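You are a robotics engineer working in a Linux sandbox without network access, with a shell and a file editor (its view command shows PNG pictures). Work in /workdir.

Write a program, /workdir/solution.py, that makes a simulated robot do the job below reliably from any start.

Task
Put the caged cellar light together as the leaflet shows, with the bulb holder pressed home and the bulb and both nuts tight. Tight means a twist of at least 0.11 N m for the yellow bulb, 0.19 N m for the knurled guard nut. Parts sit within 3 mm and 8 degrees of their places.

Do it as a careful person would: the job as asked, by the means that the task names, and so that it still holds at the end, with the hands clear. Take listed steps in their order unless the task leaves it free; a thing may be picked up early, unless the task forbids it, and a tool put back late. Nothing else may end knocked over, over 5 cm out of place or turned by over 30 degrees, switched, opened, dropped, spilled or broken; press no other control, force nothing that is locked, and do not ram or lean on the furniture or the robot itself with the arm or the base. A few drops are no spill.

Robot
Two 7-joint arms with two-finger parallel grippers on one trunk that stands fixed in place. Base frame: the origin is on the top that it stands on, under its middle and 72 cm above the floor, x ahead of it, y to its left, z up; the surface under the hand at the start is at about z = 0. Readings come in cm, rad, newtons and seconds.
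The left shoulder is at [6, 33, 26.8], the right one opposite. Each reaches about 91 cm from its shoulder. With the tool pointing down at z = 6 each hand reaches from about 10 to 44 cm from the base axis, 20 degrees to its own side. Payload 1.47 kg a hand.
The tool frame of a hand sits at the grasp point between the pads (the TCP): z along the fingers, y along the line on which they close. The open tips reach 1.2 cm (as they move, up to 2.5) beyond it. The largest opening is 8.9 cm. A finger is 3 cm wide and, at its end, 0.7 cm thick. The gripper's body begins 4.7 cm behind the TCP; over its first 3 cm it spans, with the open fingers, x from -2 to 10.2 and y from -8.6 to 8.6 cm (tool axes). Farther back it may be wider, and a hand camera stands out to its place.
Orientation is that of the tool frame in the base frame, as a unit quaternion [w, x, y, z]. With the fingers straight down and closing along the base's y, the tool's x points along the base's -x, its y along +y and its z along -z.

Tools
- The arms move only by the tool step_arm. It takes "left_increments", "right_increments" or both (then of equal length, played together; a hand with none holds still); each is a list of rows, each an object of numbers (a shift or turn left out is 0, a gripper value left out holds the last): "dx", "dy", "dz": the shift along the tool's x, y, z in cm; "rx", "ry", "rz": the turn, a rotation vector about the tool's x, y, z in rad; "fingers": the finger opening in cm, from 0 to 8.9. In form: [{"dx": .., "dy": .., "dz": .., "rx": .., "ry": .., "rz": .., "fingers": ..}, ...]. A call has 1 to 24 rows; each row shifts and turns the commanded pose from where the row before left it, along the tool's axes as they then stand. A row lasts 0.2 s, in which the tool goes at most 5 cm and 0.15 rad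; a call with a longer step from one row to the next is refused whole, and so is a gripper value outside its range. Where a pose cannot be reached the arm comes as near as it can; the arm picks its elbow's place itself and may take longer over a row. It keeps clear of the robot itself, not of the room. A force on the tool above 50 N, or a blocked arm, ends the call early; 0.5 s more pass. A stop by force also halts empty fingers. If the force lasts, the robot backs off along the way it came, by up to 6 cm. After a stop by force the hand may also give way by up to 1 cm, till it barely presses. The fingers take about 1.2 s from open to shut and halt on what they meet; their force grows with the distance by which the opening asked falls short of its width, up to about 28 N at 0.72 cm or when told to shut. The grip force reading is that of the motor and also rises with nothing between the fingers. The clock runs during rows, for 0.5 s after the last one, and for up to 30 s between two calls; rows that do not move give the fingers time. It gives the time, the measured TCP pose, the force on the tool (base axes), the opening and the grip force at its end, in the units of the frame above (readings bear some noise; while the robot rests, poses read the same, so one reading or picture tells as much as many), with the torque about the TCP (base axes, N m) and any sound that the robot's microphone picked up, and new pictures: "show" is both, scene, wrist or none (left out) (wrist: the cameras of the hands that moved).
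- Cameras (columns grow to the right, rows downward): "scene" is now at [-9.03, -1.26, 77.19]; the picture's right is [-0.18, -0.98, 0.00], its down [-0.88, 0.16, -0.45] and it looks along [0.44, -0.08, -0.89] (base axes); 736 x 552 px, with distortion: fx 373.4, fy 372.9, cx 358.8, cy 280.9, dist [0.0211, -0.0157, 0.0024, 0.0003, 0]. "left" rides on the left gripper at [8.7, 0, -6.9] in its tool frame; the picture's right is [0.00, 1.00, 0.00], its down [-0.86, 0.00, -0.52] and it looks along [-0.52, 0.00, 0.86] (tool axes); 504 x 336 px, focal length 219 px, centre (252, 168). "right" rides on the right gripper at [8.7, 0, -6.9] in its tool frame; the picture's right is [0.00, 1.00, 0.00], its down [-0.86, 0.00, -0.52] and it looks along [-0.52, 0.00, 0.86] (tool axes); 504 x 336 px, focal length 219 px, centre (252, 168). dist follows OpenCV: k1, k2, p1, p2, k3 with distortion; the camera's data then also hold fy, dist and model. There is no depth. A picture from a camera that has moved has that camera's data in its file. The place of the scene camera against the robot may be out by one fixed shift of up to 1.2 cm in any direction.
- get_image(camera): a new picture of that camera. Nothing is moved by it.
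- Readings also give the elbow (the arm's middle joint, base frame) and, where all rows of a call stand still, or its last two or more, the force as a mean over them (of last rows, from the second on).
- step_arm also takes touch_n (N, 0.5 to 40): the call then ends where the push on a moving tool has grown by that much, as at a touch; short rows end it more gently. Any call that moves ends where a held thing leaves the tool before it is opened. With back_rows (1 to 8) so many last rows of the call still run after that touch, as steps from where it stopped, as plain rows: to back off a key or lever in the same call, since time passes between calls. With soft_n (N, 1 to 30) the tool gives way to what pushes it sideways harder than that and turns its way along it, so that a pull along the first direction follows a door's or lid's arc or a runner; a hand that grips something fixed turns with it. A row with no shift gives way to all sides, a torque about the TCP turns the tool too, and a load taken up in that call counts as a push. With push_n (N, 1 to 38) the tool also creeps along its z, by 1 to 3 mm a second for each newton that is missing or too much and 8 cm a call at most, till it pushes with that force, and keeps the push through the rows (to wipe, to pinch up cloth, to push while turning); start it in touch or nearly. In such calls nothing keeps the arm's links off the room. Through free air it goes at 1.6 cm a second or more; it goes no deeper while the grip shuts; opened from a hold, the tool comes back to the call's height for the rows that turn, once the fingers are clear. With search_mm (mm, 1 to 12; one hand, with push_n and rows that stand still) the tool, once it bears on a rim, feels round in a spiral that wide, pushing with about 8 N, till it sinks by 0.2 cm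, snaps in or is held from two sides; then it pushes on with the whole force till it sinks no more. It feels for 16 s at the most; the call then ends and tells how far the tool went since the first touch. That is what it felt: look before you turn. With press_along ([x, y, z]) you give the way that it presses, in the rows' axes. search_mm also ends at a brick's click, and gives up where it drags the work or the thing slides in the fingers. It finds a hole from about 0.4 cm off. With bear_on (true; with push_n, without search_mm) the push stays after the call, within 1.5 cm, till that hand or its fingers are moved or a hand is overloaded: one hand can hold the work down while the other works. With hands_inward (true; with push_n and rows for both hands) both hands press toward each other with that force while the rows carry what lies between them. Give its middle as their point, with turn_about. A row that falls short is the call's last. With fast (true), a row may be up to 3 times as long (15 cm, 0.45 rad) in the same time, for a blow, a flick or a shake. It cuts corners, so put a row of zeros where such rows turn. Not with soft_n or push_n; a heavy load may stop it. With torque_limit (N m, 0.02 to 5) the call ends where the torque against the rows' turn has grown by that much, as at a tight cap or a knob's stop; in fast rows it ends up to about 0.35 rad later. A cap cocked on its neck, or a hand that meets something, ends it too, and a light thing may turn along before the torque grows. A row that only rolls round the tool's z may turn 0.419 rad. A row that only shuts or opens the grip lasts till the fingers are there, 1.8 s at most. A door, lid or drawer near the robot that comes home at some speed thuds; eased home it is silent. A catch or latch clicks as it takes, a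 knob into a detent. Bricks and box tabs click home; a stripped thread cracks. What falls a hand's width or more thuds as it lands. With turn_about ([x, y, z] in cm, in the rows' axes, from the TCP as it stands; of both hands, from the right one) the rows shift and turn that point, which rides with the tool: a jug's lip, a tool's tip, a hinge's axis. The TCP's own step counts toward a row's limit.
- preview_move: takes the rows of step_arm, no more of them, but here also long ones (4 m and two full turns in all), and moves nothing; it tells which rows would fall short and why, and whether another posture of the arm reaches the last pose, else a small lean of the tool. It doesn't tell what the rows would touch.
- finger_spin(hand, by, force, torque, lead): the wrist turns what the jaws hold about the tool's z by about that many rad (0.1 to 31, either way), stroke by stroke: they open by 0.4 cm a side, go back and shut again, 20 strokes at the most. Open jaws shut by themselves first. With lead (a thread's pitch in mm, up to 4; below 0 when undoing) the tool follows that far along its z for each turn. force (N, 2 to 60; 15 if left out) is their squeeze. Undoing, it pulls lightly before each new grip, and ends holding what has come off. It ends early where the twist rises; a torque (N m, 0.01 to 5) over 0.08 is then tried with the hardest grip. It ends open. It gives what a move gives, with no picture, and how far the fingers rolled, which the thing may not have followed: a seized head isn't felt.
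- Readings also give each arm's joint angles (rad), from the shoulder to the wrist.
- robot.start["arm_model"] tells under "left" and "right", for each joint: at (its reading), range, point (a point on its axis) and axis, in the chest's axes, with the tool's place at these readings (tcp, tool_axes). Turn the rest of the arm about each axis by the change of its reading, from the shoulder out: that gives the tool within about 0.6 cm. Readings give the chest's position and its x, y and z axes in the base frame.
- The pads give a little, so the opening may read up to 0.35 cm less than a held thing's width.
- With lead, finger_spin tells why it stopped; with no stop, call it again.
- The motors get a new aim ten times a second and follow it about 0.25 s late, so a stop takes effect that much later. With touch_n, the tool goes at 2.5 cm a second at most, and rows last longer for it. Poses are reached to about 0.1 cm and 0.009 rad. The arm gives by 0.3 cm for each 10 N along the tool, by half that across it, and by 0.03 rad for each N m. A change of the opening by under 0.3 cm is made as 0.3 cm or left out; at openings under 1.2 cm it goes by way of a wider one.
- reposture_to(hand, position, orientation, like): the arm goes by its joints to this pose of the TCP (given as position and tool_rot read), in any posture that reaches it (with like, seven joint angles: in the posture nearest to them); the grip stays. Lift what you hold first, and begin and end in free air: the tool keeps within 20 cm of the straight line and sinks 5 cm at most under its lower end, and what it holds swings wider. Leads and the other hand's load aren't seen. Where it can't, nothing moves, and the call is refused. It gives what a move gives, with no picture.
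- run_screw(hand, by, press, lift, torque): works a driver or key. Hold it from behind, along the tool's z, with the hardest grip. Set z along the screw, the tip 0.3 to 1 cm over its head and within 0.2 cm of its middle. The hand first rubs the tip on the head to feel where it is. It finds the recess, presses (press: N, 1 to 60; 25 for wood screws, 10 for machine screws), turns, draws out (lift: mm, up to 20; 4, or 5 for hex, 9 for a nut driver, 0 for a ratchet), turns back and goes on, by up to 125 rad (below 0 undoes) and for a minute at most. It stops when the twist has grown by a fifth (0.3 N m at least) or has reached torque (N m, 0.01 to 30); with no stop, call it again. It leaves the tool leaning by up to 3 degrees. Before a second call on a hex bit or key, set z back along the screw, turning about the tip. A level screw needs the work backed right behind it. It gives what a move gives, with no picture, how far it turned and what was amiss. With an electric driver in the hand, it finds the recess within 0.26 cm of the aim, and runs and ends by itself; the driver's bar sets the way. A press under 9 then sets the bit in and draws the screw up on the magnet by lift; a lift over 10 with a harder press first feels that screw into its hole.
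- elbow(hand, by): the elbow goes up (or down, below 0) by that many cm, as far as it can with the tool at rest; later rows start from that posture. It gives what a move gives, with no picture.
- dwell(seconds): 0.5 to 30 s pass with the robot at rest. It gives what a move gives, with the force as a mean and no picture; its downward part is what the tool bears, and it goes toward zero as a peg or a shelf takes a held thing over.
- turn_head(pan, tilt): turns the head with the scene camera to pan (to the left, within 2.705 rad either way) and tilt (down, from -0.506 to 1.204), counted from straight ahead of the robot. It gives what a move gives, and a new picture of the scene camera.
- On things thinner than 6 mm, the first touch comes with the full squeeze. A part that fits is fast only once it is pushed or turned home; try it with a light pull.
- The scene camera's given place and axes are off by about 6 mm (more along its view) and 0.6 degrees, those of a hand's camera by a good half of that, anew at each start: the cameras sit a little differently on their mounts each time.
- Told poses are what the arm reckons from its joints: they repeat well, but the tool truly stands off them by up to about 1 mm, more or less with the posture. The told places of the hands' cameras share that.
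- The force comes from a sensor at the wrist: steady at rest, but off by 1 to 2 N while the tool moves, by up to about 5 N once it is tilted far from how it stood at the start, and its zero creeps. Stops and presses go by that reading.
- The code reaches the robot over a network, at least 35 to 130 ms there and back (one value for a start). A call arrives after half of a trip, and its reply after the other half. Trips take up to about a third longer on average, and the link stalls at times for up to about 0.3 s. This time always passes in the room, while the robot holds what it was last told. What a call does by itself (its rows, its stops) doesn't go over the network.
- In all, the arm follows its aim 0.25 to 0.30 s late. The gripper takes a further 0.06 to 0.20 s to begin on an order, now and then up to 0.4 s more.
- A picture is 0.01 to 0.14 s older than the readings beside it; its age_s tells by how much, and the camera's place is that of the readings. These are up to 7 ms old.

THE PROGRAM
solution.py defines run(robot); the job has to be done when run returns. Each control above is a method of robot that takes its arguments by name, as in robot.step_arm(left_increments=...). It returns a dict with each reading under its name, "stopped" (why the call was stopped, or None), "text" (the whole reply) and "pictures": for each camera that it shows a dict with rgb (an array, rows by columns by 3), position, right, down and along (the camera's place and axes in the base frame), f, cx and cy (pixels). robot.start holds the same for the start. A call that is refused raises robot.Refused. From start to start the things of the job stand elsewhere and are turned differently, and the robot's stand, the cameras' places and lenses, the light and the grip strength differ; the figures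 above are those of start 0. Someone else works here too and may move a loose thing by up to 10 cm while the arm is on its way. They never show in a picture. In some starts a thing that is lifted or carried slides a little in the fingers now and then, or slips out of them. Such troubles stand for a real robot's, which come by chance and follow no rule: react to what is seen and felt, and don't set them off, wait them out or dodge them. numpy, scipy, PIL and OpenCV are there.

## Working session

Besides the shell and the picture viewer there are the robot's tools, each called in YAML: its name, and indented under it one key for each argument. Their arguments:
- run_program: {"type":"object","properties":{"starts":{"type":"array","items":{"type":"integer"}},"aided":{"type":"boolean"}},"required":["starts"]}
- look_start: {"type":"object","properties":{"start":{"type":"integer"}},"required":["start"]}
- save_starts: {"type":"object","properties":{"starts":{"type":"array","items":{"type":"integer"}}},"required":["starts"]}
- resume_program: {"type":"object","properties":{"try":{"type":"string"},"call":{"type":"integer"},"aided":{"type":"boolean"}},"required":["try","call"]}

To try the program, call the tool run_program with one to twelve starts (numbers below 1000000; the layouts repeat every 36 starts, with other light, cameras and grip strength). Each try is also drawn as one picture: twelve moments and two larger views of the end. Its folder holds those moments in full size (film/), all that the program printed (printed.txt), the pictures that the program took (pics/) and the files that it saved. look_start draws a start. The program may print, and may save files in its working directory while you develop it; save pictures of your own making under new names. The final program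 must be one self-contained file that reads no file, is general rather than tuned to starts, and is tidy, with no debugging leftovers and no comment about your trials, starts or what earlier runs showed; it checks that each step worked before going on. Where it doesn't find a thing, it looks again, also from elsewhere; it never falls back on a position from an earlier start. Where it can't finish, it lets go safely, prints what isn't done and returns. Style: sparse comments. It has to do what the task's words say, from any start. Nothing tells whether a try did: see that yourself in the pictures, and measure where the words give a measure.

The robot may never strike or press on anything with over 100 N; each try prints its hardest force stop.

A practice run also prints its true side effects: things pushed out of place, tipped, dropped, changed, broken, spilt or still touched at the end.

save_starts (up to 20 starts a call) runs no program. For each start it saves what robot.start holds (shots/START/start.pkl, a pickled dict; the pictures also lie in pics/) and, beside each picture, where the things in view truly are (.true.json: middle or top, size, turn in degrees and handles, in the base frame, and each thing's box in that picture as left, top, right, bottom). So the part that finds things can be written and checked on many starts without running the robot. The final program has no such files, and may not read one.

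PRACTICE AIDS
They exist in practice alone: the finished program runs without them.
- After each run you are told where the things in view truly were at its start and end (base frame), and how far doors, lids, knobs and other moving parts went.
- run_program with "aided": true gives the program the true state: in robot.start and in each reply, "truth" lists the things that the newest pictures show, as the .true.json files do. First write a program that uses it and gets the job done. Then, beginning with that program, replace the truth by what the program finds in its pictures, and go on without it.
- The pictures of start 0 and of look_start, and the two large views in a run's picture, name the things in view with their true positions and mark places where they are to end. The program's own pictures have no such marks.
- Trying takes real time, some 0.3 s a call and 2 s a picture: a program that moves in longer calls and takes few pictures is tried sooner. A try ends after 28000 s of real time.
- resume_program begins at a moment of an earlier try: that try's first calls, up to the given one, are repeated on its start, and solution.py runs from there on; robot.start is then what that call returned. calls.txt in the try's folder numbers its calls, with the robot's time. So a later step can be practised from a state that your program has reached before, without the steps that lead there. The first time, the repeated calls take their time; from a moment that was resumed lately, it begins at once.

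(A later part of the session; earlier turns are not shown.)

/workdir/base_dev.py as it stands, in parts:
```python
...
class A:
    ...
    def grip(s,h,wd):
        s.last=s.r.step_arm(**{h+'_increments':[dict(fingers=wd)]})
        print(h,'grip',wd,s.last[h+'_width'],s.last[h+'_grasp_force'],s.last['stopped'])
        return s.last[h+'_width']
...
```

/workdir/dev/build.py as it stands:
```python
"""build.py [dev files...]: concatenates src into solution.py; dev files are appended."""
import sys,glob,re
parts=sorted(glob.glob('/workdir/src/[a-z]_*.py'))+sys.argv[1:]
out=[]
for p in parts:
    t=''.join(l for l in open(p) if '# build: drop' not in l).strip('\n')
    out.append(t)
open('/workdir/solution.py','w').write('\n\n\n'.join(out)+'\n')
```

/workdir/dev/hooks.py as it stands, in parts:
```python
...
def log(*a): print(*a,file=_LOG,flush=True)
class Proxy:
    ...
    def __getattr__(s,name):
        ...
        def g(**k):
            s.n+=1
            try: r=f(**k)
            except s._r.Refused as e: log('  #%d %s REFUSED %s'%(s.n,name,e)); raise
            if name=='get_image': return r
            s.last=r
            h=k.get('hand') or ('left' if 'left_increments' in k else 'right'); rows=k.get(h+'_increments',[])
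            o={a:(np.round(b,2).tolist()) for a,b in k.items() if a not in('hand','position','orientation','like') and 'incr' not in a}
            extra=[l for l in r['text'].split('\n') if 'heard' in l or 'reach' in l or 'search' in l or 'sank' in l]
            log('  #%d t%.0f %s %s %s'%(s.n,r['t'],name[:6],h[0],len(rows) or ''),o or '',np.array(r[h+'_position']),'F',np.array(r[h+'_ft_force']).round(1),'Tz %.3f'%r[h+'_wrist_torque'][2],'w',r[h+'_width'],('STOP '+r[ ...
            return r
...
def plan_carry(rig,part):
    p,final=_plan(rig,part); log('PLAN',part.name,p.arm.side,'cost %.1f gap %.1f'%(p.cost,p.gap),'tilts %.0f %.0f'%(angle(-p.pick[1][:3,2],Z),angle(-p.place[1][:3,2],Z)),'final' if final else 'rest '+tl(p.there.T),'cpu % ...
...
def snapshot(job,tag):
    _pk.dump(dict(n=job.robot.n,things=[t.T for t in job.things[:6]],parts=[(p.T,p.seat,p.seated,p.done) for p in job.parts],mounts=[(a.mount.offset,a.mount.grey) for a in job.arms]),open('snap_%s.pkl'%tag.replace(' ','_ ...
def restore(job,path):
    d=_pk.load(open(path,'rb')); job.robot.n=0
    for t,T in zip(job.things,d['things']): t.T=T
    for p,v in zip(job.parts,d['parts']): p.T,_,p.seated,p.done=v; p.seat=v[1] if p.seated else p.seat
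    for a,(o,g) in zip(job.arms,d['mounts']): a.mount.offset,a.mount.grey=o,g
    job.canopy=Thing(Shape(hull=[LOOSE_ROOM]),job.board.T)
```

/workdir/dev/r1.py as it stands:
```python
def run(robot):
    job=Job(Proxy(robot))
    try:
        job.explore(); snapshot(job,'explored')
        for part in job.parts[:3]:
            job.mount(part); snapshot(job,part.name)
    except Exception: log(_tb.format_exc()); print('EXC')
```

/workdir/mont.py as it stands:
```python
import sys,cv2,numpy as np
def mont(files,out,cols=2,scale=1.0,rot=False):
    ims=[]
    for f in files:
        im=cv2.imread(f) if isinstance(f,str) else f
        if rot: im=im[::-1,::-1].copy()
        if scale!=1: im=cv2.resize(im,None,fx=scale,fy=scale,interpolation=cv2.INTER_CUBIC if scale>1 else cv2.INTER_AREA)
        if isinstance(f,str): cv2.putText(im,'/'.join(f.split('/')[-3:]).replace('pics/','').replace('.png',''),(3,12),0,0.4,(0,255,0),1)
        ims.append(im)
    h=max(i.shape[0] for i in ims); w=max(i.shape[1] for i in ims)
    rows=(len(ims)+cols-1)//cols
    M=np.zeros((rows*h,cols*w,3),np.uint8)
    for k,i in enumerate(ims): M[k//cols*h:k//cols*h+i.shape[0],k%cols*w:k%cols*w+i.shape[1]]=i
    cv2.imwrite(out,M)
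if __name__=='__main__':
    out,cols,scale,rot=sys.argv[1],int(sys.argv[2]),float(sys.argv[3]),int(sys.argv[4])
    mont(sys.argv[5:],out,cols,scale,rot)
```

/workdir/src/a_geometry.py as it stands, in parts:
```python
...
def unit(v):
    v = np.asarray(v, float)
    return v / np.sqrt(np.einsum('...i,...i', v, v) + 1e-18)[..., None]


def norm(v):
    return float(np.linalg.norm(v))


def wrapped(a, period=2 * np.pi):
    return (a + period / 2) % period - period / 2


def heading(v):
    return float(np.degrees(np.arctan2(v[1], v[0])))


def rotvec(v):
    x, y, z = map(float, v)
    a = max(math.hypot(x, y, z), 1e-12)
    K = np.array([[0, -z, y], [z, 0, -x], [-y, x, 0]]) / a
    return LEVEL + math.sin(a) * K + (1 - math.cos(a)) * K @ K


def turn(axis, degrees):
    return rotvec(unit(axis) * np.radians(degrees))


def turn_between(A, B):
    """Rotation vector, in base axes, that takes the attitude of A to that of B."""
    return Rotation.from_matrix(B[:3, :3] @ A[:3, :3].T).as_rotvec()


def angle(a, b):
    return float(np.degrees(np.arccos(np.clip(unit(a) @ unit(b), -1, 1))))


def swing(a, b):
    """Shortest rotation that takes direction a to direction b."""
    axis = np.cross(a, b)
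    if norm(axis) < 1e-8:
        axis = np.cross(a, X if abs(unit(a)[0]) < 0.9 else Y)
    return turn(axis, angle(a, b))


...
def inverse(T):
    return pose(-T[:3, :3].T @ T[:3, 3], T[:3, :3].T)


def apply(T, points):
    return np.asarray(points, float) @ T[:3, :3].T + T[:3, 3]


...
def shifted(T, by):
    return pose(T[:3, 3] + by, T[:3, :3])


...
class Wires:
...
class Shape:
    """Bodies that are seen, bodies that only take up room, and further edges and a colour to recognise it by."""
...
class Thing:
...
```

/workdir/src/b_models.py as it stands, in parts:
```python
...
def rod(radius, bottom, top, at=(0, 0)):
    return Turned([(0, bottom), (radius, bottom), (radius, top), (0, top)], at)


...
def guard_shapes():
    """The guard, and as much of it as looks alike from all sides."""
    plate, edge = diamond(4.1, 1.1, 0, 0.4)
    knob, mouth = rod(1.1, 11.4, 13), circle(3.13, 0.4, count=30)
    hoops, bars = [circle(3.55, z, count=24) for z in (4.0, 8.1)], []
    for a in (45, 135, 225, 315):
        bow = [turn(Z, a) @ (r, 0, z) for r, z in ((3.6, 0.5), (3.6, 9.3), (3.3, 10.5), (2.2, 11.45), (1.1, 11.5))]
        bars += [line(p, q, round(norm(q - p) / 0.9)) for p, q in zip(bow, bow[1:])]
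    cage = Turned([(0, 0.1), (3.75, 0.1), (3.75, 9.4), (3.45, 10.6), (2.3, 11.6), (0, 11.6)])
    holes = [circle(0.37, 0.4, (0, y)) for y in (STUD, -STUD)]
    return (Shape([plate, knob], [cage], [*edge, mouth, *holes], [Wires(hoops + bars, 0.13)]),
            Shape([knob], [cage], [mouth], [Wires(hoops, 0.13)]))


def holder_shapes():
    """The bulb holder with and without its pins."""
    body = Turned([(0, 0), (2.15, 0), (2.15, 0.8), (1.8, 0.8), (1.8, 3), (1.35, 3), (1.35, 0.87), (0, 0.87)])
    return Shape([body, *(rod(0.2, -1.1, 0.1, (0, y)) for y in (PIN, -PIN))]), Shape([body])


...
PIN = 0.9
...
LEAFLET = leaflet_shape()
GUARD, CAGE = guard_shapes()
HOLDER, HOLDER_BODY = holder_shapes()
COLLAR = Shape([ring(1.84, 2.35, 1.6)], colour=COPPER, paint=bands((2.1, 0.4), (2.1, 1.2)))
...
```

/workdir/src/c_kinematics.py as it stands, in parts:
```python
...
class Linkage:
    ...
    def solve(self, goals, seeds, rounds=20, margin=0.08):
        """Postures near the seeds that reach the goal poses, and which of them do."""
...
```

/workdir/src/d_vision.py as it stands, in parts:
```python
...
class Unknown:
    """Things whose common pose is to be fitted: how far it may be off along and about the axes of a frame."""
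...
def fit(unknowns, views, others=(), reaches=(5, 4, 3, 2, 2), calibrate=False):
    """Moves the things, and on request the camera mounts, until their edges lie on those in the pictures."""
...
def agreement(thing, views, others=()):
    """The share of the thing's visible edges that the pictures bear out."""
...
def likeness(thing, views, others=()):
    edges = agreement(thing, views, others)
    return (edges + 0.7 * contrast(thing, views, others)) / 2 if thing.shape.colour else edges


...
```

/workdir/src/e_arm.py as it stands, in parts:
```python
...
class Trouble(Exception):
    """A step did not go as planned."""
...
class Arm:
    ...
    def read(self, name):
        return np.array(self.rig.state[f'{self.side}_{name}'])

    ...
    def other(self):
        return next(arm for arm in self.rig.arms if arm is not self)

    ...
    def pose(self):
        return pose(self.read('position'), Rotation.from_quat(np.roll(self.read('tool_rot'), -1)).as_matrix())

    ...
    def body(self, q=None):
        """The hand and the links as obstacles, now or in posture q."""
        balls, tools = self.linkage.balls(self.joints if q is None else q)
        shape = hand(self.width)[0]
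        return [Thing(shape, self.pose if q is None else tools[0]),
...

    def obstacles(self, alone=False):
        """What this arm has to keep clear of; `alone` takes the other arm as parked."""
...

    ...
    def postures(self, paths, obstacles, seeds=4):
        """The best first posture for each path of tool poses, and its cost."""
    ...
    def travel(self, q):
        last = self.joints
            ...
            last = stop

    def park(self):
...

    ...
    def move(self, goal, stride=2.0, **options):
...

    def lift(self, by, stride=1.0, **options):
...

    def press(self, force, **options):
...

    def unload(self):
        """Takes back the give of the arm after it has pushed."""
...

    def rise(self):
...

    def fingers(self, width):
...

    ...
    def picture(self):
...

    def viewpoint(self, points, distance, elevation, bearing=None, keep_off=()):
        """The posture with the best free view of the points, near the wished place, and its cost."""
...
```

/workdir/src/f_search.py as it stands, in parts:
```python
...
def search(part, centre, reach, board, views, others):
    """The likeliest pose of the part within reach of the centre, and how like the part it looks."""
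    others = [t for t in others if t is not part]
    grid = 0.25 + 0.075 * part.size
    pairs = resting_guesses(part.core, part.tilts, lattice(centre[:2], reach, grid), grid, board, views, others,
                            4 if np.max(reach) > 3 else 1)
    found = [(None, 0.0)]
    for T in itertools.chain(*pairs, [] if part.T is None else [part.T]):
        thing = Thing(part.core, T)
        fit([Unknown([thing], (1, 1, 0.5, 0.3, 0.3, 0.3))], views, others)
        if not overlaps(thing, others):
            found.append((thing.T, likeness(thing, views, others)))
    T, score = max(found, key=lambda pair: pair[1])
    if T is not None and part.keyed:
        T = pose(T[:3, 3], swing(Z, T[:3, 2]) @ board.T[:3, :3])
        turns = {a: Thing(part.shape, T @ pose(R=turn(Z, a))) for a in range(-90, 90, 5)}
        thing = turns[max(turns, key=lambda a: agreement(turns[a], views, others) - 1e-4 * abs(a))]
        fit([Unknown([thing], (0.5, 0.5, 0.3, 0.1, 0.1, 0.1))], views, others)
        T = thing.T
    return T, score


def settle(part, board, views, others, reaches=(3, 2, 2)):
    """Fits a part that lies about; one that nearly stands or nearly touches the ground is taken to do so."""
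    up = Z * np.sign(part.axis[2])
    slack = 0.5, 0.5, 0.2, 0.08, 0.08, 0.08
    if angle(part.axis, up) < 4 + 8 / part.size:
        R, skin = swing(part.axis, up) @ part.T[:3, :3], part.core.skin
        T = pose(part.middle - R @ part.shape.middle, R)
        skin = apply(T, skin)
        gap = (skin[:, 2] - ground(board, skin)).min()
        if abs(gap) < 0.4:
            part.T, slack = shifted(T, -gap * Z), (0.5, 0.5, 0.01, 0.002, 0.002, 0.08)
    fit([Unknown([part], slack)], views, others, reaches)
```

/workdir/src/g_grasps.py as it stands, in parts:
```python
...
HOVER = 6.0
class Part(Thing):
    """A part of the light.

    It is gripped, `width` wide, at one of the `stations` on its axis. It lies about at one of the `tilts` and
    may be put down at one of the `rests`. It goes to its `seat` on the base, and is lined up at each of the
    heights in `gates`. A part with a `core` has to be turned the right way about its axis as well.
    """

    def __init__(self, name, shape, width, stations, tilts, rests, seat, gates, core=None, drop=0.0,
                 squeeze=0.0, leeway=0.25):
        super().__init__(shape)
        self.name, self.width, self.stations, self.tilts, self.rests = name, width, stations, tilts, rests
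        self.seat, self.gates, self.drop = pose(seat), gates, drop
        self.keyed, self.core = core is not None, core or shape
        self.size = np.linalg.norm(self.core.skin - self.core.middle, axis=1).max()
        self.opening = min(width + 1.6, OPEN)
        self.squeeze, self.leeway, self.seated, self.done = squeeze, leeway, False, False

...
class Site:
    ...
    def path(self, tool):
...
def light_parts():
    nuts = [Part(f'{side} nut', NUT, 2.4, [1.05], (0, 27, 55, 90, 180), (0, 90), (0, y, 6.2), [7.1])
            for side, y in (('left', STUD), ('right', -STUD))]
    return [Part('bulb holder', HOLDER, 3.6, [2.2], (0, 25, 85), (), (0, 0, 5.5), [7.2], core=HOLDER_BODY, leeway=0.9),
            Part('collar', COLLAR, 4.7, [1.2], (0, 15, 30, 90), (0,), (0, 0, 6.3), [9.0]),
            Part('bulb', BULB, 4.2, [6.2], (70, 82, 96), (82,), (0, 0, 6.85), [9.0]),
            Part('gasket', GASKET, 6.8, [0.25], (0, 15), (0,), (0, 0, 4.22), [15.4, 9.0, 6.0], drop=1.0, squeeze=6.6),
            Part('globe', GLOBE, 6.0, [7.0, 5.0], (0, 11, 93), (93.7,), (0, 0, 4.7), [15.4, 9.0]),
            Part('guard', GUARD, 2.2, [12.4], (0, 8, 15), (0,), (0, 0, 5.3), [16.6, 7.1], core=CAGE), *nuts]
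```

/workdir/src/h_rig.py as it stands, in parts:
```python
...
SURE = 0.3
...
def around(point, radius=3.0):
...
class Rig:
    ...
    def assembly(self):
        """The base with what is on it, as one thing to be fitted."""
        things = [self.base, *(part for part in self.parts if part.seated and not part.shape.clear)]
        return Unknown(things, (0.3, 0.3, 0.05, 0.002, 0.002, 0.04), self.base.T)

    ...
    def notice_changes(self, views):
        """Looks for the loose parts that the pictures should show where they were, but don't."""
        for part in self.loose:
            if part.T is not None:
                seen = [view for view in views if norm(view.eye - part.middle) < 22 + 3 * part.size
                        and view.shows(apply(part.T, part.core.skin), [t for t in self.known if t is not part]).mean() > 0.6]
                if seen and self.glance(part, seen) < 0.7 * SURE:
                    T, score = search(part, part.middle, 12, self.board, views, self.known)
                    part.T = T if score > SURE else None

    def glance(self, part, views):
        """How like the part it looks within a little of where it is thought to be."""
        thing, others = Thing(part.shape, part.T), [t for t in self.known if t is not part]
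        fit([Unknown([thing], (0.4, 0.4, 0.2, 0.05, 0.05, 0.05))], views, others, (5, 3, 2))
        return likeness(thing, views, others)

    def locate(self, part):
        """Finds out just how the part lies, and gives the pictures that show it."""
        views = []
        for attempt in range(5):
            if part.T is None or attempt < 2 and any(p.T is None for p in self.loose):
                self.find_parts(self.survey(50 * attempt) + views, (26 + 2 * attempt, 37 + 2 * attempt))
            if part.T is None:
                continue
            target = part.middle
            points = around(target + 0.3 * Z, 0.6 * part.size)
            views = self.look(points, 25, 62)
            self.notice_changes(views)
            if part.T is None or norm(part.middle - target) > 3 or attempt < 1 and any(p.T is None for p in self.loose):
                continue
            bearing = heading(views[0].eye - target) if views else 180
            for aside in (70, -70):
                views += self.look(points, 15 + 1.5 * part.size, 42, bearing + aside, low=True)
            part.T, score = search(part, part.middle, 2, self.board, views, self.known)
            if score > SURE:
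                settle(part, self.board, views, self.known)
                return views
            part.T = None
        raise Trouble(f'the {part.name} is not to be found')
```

```bash
cd /workdir && python - <<'EOF'
p='src/b_models.py'; s=open(p).read()
s=s.replace('''    """The guard, and as much of it as looks alike from all sides."""''','''    """The guard, as much of it as looks alike from all sides, and the rest."""''')
s=s.replace('''            Shape([knob], [cage], [mouth], [Wires(hoops, 0.13)]))''','''            Shape([knob], [cage], [mouth], [Wires(hoops, 0.13)]), Shape([plate], [], edge, [Wires(bars, 0.13)]))''')
s=s.replace('''    """The bulb holder with and without its pins."""''','''    """The bulb holder, its body and its pins."""''')
s=s.replace('''    return Shape([body, *(rod(0.2, -1.1, 0.1, (0, y)) for y in (PIN, -PIN))]), Shape([body])''','''    pins = [rod(0.2, -1.1, 0.1, (0, y)) for y in (PIN, -PIN)]
    return Shape([body, *pins]), Shape([body]), Shape(pins)''')
s=s.replace("GUARD, CAGE = ","GUARD, *GUARD_PIECES = ").replace("HOLDER, HOLDER_BODY = ","HOLDER, *HOLDER_PIECES = ")
open(p,'w').write(s)

p='src/f_search.py'; s=open(p).read()
a=s.index("    if T is not None and part.keyed:"); b=s.index("def settle")
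s=s[:a]+'''    return (keyed_pose(part, T, board, views, others) if T is not None and part.key else T), score


def keyed_pose(part, T, board, views, others):
    """Pose T turned about the part's axis to fit its key; square to the board where nothing else is seen."""
    T = pose(T[:3, 3], swing(Z, T[:3, 2]) @ board.T[:3, :3])
    scores = {a: agreement(Thing(part.key, T @ pose(R=turn(Z, a))), views, [*others, Thing(part.core, T)])
              + 0.12 * (a == 0) for a in range(-90, 90, 4) [:0] or range(-88, 92, 4)}
    thing = Thing(part.shape, T @ pose(R=turn(Z, max(scores, key=scores.get))))
    fit([Unknown([thing], (0.5, 0.5, 0.3, 0.1, 0.1, 0.05))], views, others)
    return thing.T


'''.replace("range(-90, 90, 4) [:0] or ","")+s[b:]
s=s.replace("slack = 0.5, 0.5, 0.2, 0.08, 0.08, 0.08","slack = 0.5, 0.5, 0.2, 0.08, 0.08, 0.03").replace("0.002, 0.002, 0.08)","0.002, 0.002, 0.03)")
open(p,'w').write(s)

p='src/g_grasps.py'; s=open(p).read()
s=s.replace('''    heights in `gates`. A part with a `core` has to be turned the right way about its axis as well.
''','''    heights in `gates`. One that comes in `pieces`, a round core and a key, has to be turned the right way too.
''')
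s=s.replace("core=None, drop=0.0,","pieces=None, drop=0.0,")
s=s.replace("self.keyed, self.core = core is not None, core or shape","self.core, self.key = pieces or (shape, None)")
s=s.replace("self.keyed","self.key").replace("part.keyed","part.key").replace("core=HOLDER_BODY","pieces=HOLDER_PIECES").replace("core=CAGE","pieces=GUARD_PIECES")
open(p,'w').write(s)
p='src/h_rig.py'; s=open(p).read()
s=s.replace("(0.3, 0.3, 0.05, 0.002, 0.002, 0.04)","(0.3, 0.3, 0.005, 0.001, 0.001, 0.04)")
open(p,'w').write(s)
EOF
cat > src/i_job.py <<'EOF'
from h_rig import *  # build: drop


class Job(Rig):
    def height(self, part):
        """How far the part is above its seat."""
        return part.T[2, 3] - (self.base.T @ part.seat)[2, 3]

    def reach(self, arm, path, width=None):
        """Brings the hand to the start of a path, in a posture from which it can follow it."""
        arm.other.park()
        q, cost = arm.postures(np.array([path]), arm.obstacles(), 12)
        if np.isinf(cost[0]):
            raise Trouble(f'the {arm.side} arm does not reach')
        if width and abs(arm.width - width) > 0.3:
            arm.rise()
            arm.fingers(width)
        arm.travel(q[0])

    def approach(self, arm, part, path, views):
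        """Lowers the open hand round the part, after a last look at it."""
        self.reach(arm, path, part.opening)
        view, before = arm.picture(), part.T
        if self.glance(part, [view]) < 0.7 * SURE:
            raise Trouble(f'the {part.name} is no longer where it was')
        settle(part, self.board, [*views, view], self.known)
        if likeness(part, [view], self.known) < 0.8 * self.glance(part, [view]):
            raise Trouble(f'the {part.name} has moved')
        turned = rotvec(turn_between(before, part.T) * Z * bool(part.key))
        middle = apply(before, part.shape.middle)
        tool = pose(part.middle + turned @ (path[1][:3, 3] - middle), turned @ path[1][:3, :3])
        if arm.move(shifted(tool, 1.2 * Z), 0.6, touch_n=6) or arm.move(tool, 0.3, touch_n=6):
            raise Trouble(f'the hand met something on its way to the {part.name}')

    def pick(self, plan, part, views):
        arm = plan.arm
        self.approach(arm, part, plan.pick, views)
        if not -0.5 < arm.fingers(part.squeeze) - part.width < 0.25:
            raise Trouble(f'the fingers did not close on the {part.name}')
        arm.held, arm.grip = part, inverse(arm.pose) @ part.T
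        arm.grip[1, 3] -= apply(arm.grip, part.stations[0] * Z)[1]
        if arm.lift(2, 0.5) or arm.lift(HOVER - 2):
            raise Trouble(f'the {part.name} did not come up')
        self.sight(arm)

    def sight(self, arm, watcher=None, base=False):
        """Checks that the part is in the hand; on request measures how it sits there and where the base is."""
        part, views = arm.held, [a.picture() for a in (arm, watcher) if a]
        across = unit(np.cross(arm.pose[:3, 1], part.axis))
        frame = pose(apply(part.T, part.stations[0] * Z), np.c_[across, np.cross(part.axis, across), part.axis])
        unknowns = [Unknown([part], (0.4, 0.1, 0.4, 0.04, 0.1, 0.03), frame)] + [self.assembly] * base
        fit(unknowns, views, self.known, (8, 6, 4, 3, 2, 2))
        if arm.width < part.width - 0.7 or likeness(part, views, self.known) < 0.6 * SURE:
            arm.held, part.T = None, None
            raise Trouble(f'the {part.name} has left the hand')
        if base:
            arm.grip = inverse(arm.pose) @ part.T
        part.T = arm.pose @ arm.grip

    def aim(self, arm, height):
        """The tool pose that holds the part square at this height above its seat."""
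        part, seat = arm.held, self.base.T @ arm.held.seat
        R = swing(part.axis, Z) @ part.T[:3, :3]
        if part.key:
            R = turn(Z, wrapped(heading(seat[:, 0]) - heading(R[:, 0]), 180)) @ R
        return pose(seat[:3, 3] + height * Z, R) @ inverse(arm.grip)

    def line_up(self, arm, watcher, height):
        """Brings the part to this height over its seat, and corrects its place until the pictures agree."""
        goal = self.aim(arm, height)
        for _ in range(4):
            if arm.move(goal, 0.6, touch_n=6):
                return
            self.sight(arm, watcher, True)
            last, goal = goal @ arm.grip, self.aim(arm, height)
            wanted = goal @ arm.grip
            if norm(wanted[:2, 3] - last[:2, 3]) < 0.08 and norm(turn_between(wanted, last)) < 0.08 / arm.held.size + 0.006:
                break
        arm.move(goal, 0.6, touch_n=6)

    def post_watcher(self, arm, plan):
        """Brings the free hand to where its camera sees the part go to its seat."""
        part, watcher = arm.held, arm.other
        seat = (self.base.T @ part.seat)[:3, 3]
        points = np.concatenate([around(seat + (z - part.seat[2, 3]) * Z + 0.5 * Z, part.core.high[0] + 0.3)[1:]
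                                 for z in part.gates])
        lowest = arm.linkage.solve(plan.place[1], arm.joints)[0][0]
        q, _ = watcher.viewpoint(points, 23, 32, None, [self.canopy, *arm.body(lowest), *arm.body((lowest + arm.joints) / 2)])
        if q is not None:
            watcher.travel(q)
            return watcher

    def sink(self, arm, height, touch):
        """Lowers the part to this height above its seat, or until it touches."""
        part = arm.held
        rest = self.height(part) - height
        if rest < 0.8 or not arm.lift(0.6 - rest, 0.3, touch_n=touch):
            arm.lift(height - self.height(part), 0.12, touch_n=touch)
        return self.height(part)

    def insert(self, arm, gap):
        """Takes the part from its last gate to its seat; tells whether it got there."""
        part = arm.held
        if self.sink(arm, gap if gap else -0.15, 6) > gap + part.leeway:
            arm.press(7, search_mm=3)
            arm.unload()
            self.sink(arm, gap if gap else -0.15, 6)
        there = self.height(part) <= gap + part.leeway
        if there and part.shape is HOLDER:
            arm.press(30)
            there = self.height(part) < 0.2
        arm.unload()
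        return there

    def release(self, arm, rise):
        part, arm.held = arm.held, None
        arm.fingers(part.width + 0.6)
        arm.fingers(part.opening)
        arm.lift(1.5, 0.4, touch_n=8)
        arm.lift(rise - 1.5)

    def set_down(self, arm, path):
        self.reach(arm, path)
        self.sight(arm)
        arm.move(path[1], 0.3, touch_n=5)
        arm.unload()
        self.release(arm, HOVER)

    def seat(self, plan, part):
        arm = plan.arm
        self.reach(arm, plan.place)
        watcher = self.post_watcher(arm, plan)
        self.sight(arm, watcher, True)
        for gate in part.gates:
            self.line_up(arm, watcher, gate - part.seat[2, 3])
        for _ in range(3):
            if self.insert(arm, plan.gap):
                break
            arm.lift(max(part.gates[-1] - part.seat[2, 3] - self.height(part), 0.6), 0.4)
            self.sight(arm, watcher, True)
            self.line_up(arm, watcher, self.height(part))
        else:
            arm.lift(plan.there.rise - self.height(part), 0.6)
            raise Trouble(f'the {part.name} does not go to its seat')
        self.release(arm, plan.there.rise)
        self.check_seat(part, [a.picture() for a in (arm, watcher) if a])

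    def check_seat(self, part, views):
        part.T = pose((self.base.T @ part.seat)[:3, 3], swing(part.axis, Z) @ part.T[:3, :3])
        fit([Unknown([part], (0.5, 0.5, 0.5, 0.1, 0.1, 0.05)), self.assembly], views, self.known)
        seat = self.base.T @ part.seat
        part.seated = (likeness(part, views, self.known) > 0.6 * SURE and norm(part.T[:3, 3] - seat[:3, 3]) < 0.3
                       and angle(part.axis, Z) < 8)
        if not part.seated:
            raise Trouble(f'the {part.name} is not on its seat')
        part.T = seat

    def mount(self, part):
        views = self.locate(part)
        plan, final = plan_carry(self, part)
        try:
            self.pick(plan, part, views)
            if final:
                self.seat(plan, part)
            else:
                self.set_down(plan.arm, plan.place)
        except Trouble:
            if plan.arm.held:
                self.set_down(plan.arm, plan.pick)
            else:
                plan.arm.fingers(part.opening)
            raise
EOF
sed -i 's/SH={/from g_grasps import *\nSH={/' dev/t_ref.py
sed -i "s/('STOP '+r\['stopped'\]) if r\['stopped'\] else ''/('STOP '+r['stopped'].replace('the force on the tool changed by as much as was asked','touch').split('; the commanded')[0]) if r['stopped'] else ''/" dev/hooks.py
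python dev/build.py dev/hooks.py dev/r1.py
```

```text
(no output)
```

run_program:
  starts: [21]

```text
start 21: the program ran to its end; ended at 94 s after 34 calls; force stops 0; side effects: none; picture: runs/019_start21/film.png
truly, at the start (base frame, cm): copper collar middle [43.6, -23.5, 0.8], turned 114.0 degrees; globe gasket middle [26.2, 13.8, 2.3], turned -90.0 degrees; glass globe middle [16.4, -1.9, 5.6], turned 15.0 degrees; wire guard middle [36.0, 9.0, 7.7], turned -90.0 degrees; porcelain bulb holder middle [36.2, -26.0, 4.2], turned -90.0 degrees; yellow bulb middle [43.1, -37.7, 1.7], turned 40.0 degrees; knurled guard nut middle [22.6, -42.7, 0.8], turned -17.0 degrees; knurled guard nut middle [37.4, -40.5, 2.0], turned 155.0 degrees; light base middle [31.8, -11.0, 3.9], turned -90.0 degrees; light parts board middle [31.2, -11.0, 1.6], turned -90.0 degrees; cellar light leaflet middle [59.5, -6.8, 13.3], turned -90.0 degrees
truly, at the end (base frame, cm): copper collar middle [43.6, -23.5, 0.8], turned 114.0 degrees; globe gasket middle [26.2, 13.8, 2.3], turned -90.0 degrees; glass globe middle [16.4, -1.9, 5.6], turned 15.0 degrees; wire guard middle [36.0, 9.0, 7.7], turned -90.0 degrees; porcelain bulb holder middle [36.2, -26.0, 4.2], turned -90.0 degrees; yellow bulb middle [43.1, -37.7, 1.7], turned 40.0 degrees; knurled guard nut middle [22.6, -42.7, 0.8], turned -17.0 degrees; knurled guard nut middle [37.4, -40.5, 2.0], turned 155.0 degrees; light parts board middle [31.2, -11.0, 1.6], turned -90.0 degrees; light base middle [31.8, -11.0, 3.9], turned -90.0 degrees; cellar light leaflet middle [59.5, -6.8, 13.3], turned -90.0 degrees; fan cap middle [25.5, 41.4, 1.6], turned -90.0 degrees; fan wheel middle [31.5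, 40.3, 2.2], turned -90.0 degrees; slide carrier middle [37.0, 39.3, 3.3], turned 0.0 degrees; projector base middle [29.3, 61.7, 5.9], turned -90.0 degrees; projector lamp middle [34.8, 31.3, 4.6], turned -90.0 degrees
EXC
```

```bash
cd /workdir && sed -n '/SNAP explored/,$p' runs/019*/log.txt | cut -c1-200
```

```text
SNAP explored call 18
  #19 t64 repost r   [ 35.84 -28.67  20.48] F [-0.2 -0.2  0.1] Tz -0.020 w 8.88 
  #21 t70 repost r   [ 37.14 -26.8   20.1 ] F [-0.2 -0.1  0.2] Tz -0.010 w 8.88 
  #22 t72 repost r   [ 37.16 -26.79  15.08] F [-0.3 -0.1  0.7] Tz -0.010 w 8.88 
  #24 t77 repost r   [ 37.12 -26.76  20.06] F [0.2 0.1 0.3] Tz -0.020 w 8.88 
  #25 t82 repost r   [ 37.39 -26.1   17.61] F [0.  0.  0.2] Tz 0.010 w 8.88 
  #26 t82 repost r   [ 37.38 -26.07  15.05] F [-0.3 -0.2  0. ] Tz 0.010 w 8.88 
search bulb holder 2 [ 36.24 -26.02   3.23] tilt 0.8 yaw 0.0 0.62
LOCATED bulb holder [ 36.25 -26.04   3.2 ] tilt 0.0 yaw 0.0 like 0.61 o001 cpu 94
PLAN bulb holder right cost 0.7 gap 0.0 tilts 0 0 final cpu 95
  #28 t88 repost r   [ 37.45 -26.09  17.61] F [-0.2  0.   0.2] Tz 0.010 w 8.88 
  #29 t90 step_a r 1  [ 37.45 -26.08  17.6 ] F [-0.2  0.1  0.3] Tz 0.010 w 5.2 
  #30 t90 repost r   [ 37.44 -26.08  20.04] F [ 0.2  0.2 -0.1] Tz 0.000 w 5.2 
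  #31 t92 repost r   [ 36.27 -26.04  20.24] F [0.3 0.3 0.8] Tz 0.000 w 5.2 
  #32 t93 repost r   [ 36.25 -25.99  12.74] F [0.2 0.5 0.5] Tz 0.000 w 5.2 
TROUBLE the bulb holder has moved
  #34 t94 step_a r 1  [ 36.26 -26.03  12.75] F [0.  0.2 0.3] Tz 0.000 w 5.2 
Traceback (most recent call last):
  File "solution.py", line 1760, in run
    job.mount(part); snapshot(job,part.name)
    ~~~~~~~~~^^^^^^
  File "solution.py", line 1665, in mount
    self.pick(plan, part, views)
    ~~~~~~~~~^^^^^^^^^^^^^^^^^^^
  File "solution.py", line 1540, in pick
    self.approach(arm, part, plan.pick, views)
    ~~~~~~~~~~~~~^^^^^^^^^^^^^^^^^^^^^^^^^^^^^
  File "solution.py", line 1531, in approach
    raise Trouble(f'the {part.name} has moved')
<run_path>.Trouble: the bulb holder has moved
```

```bash
cd /workdir && ls runs/019*/pics | tail -3; python mont.py /tmp/m.png 2 1.5 0 runs/019*/pics/$(ls runs/019*/pics | grep png | tail -1) runs/019*/o001*; uptime
```

```text
035_right.png
042_right.json
042_right.png
 10:49:28 up  2:30,  0 users,  load average: 0.52, 0.31, 0.48
```

View /tmp/m.png

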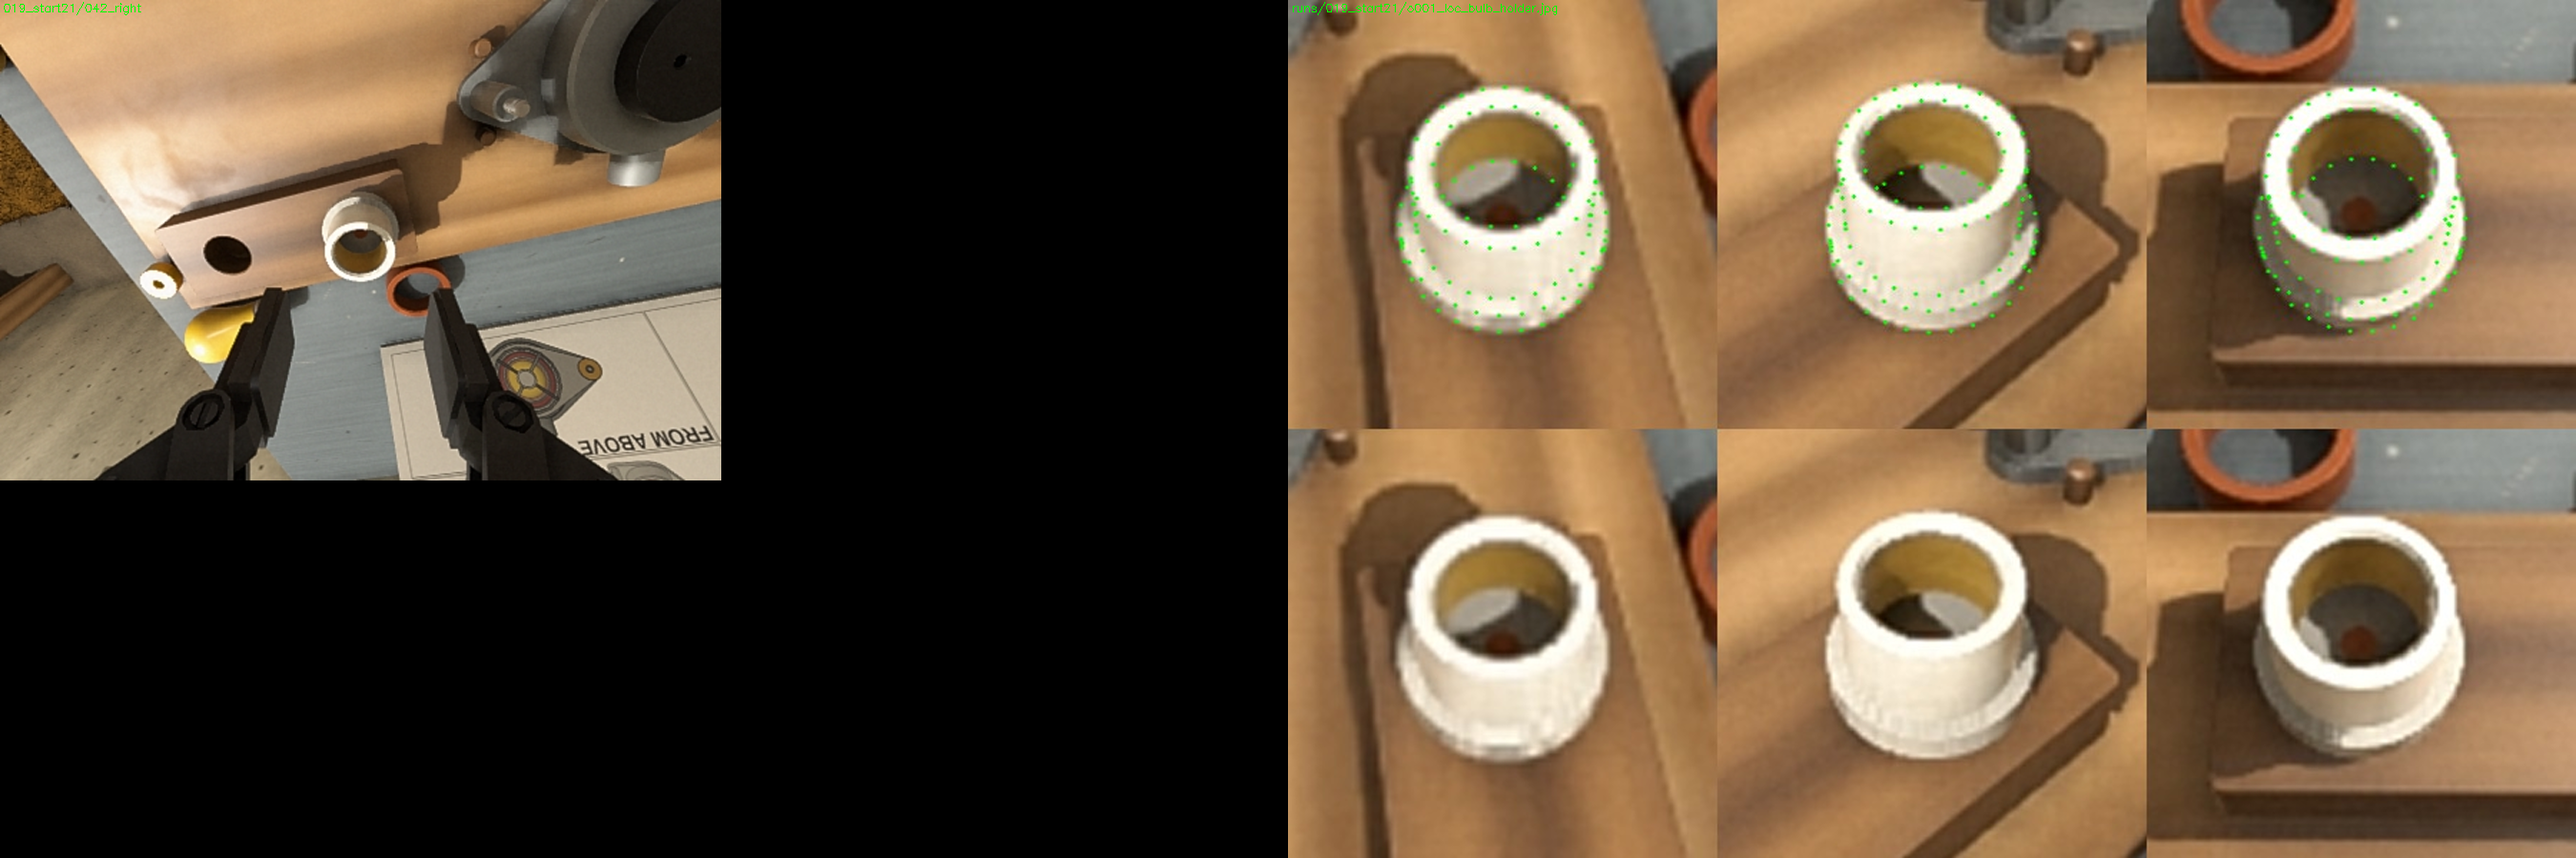

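```bash
cd /workdir && python - <<'EOF'
p='src/h_rig.py'; s=open(p).read()
s=s.replace("if seen and self.glance(part, seen) < 0.7 * SURE:","if seen and not self.stays(part, seen, 0.8):")
a=s.index("    def glance("); b=s.index("    def locate")
s=s[:a]+'''    def stays(self, part, views, within):
        """Whether the pictures show the part so near to where it is thought to be."""
        thing, others = Thing(part.shape, part.T), [t for t in self.known if t is not part]
        fit([Unknown([thing], (0.4, 0.4, 0.2, 0.05, 0.05, 0.05))], views, others, (5, 3, 2))
        aside = max(norm(np.cross(thing.middle - part.middle, unit(part.middle - view.eye))) for view in views)
        return aside < within and likeness(thing, views, others) > 0.7 * SURE

'''+s[b:]
open(p,'w').write(s)
p='src/i_job.py'; s=open(p).read()
s=s.replace("if self.glance(part, [view]) < 0.7 * SURE:","if not self.stays(part, [view], 0.3):")
s=s.replace('''        if likeness(part, [view], self.known) < 0.8 * self.glance(part, [view]):
            raise Trouble(f'the {part.name} has moved')
''','')
open(p,'w').write(s)
EOF
cat > dev/r4.py <<'EOF'
def run(robot):
    job=Job(Proxy(robot)); restore(job,'/workdir/runs/019_start21/snap_explored.pkl')
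    try:
        for part in job.parts[:3]:
            job.mount(part); snapshot(job,part.name)
    except Exception: log(_tb.format_exc()); print('EXC')
EOF
python dev/build.py dev/hooks.py dev/r4.py
```

```text
(no output)
```

resume_program:
  try: "runs/019_start21"
  call: 18

```text
start 21: the program ran to its end; ended at 302 s after 139 calls; force stops 0; side effects: none; picture: runs/020_start21/film.png
truly, at the start (base frame, cm): copper collar middle [43.6, -23.5, 0.8], turned 114.0 degrees; globe gasket middle [26.2, 13.8, 2.3], turned -90.0 degrees; glass globe middle [16.4, -1.9, 5.6], turned 15.0 degrees; wire guard middle [36.0, 9.0, 7.7], turned -90.0 degrees; porcelain bulb holder middle [36.2, -26.0, 4.2], turned -90.0 degrees; yellow bulb middle [43.1, -37.7, 1.7], turned 40.0 degrees; knurled guard nut middle [22.6, -42.7, 0.8], turned -17.0 degrees; knurled guard nut middle [37.4, -40.5, 2.0], turned 155.0 degrees; light base middle [31.8, -11.0, 3.9], turned -90.0 degrees; light parts board middle [31.2, -11.0, 1.6], turned -90.0 degrees; cellar light leaflet middle [59.5, -6.8, 13.3], turned -90.0 degrees
truly, at the end (base frame, cm): copper collar middle [31.2, -11.0, 7.1], turned -157.0 degrees; globe gasket middle [26.2, 13.8, 2.3], turned -90.0 degrees; glass globe middle [16.4, -1.9, 5.6], turned 15.0 degrees; wire guard middle [36.0, 9.0, 7.7], turned -90.0 degrees; porcelain bulb holder middle [31.2, -11.1, 6.5], turned -92.0 degrees; yellow bulb middle [31.2, -11.1, 11.0], turned 111.0 degrees; knurled guard nut middle [22.6, -42.7, 0.8], turned -17.0 degrees; knurled guard nut middle [37.4, -40.5, 2.0], turned 155.0 degrees; light base middle [31.8, -11.2, 3.9], turned -92.0 degrees; light parts board middle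 [31.2, -11.0, 1.6], turned -90.0 degrees; cellar light leaflet middle [59.5, -6.8, 13.3], turned -90.0 degrees; barrel holder middle [44.0, 31.3, 4.0], turned -90.0 degrees; projector lamp middle [34.8, 31.3, 4.6], turned -90.0 degrees; knurled hood nut middle [26.5, 30.0, 1.8], turned -90.0 degrees; projector parts board middle [36.0, 35.8, 1.4], turned -90.0 degrees; lens barrel middle [44.7, 39.6, 3.6], turned -90.0 degrees
```

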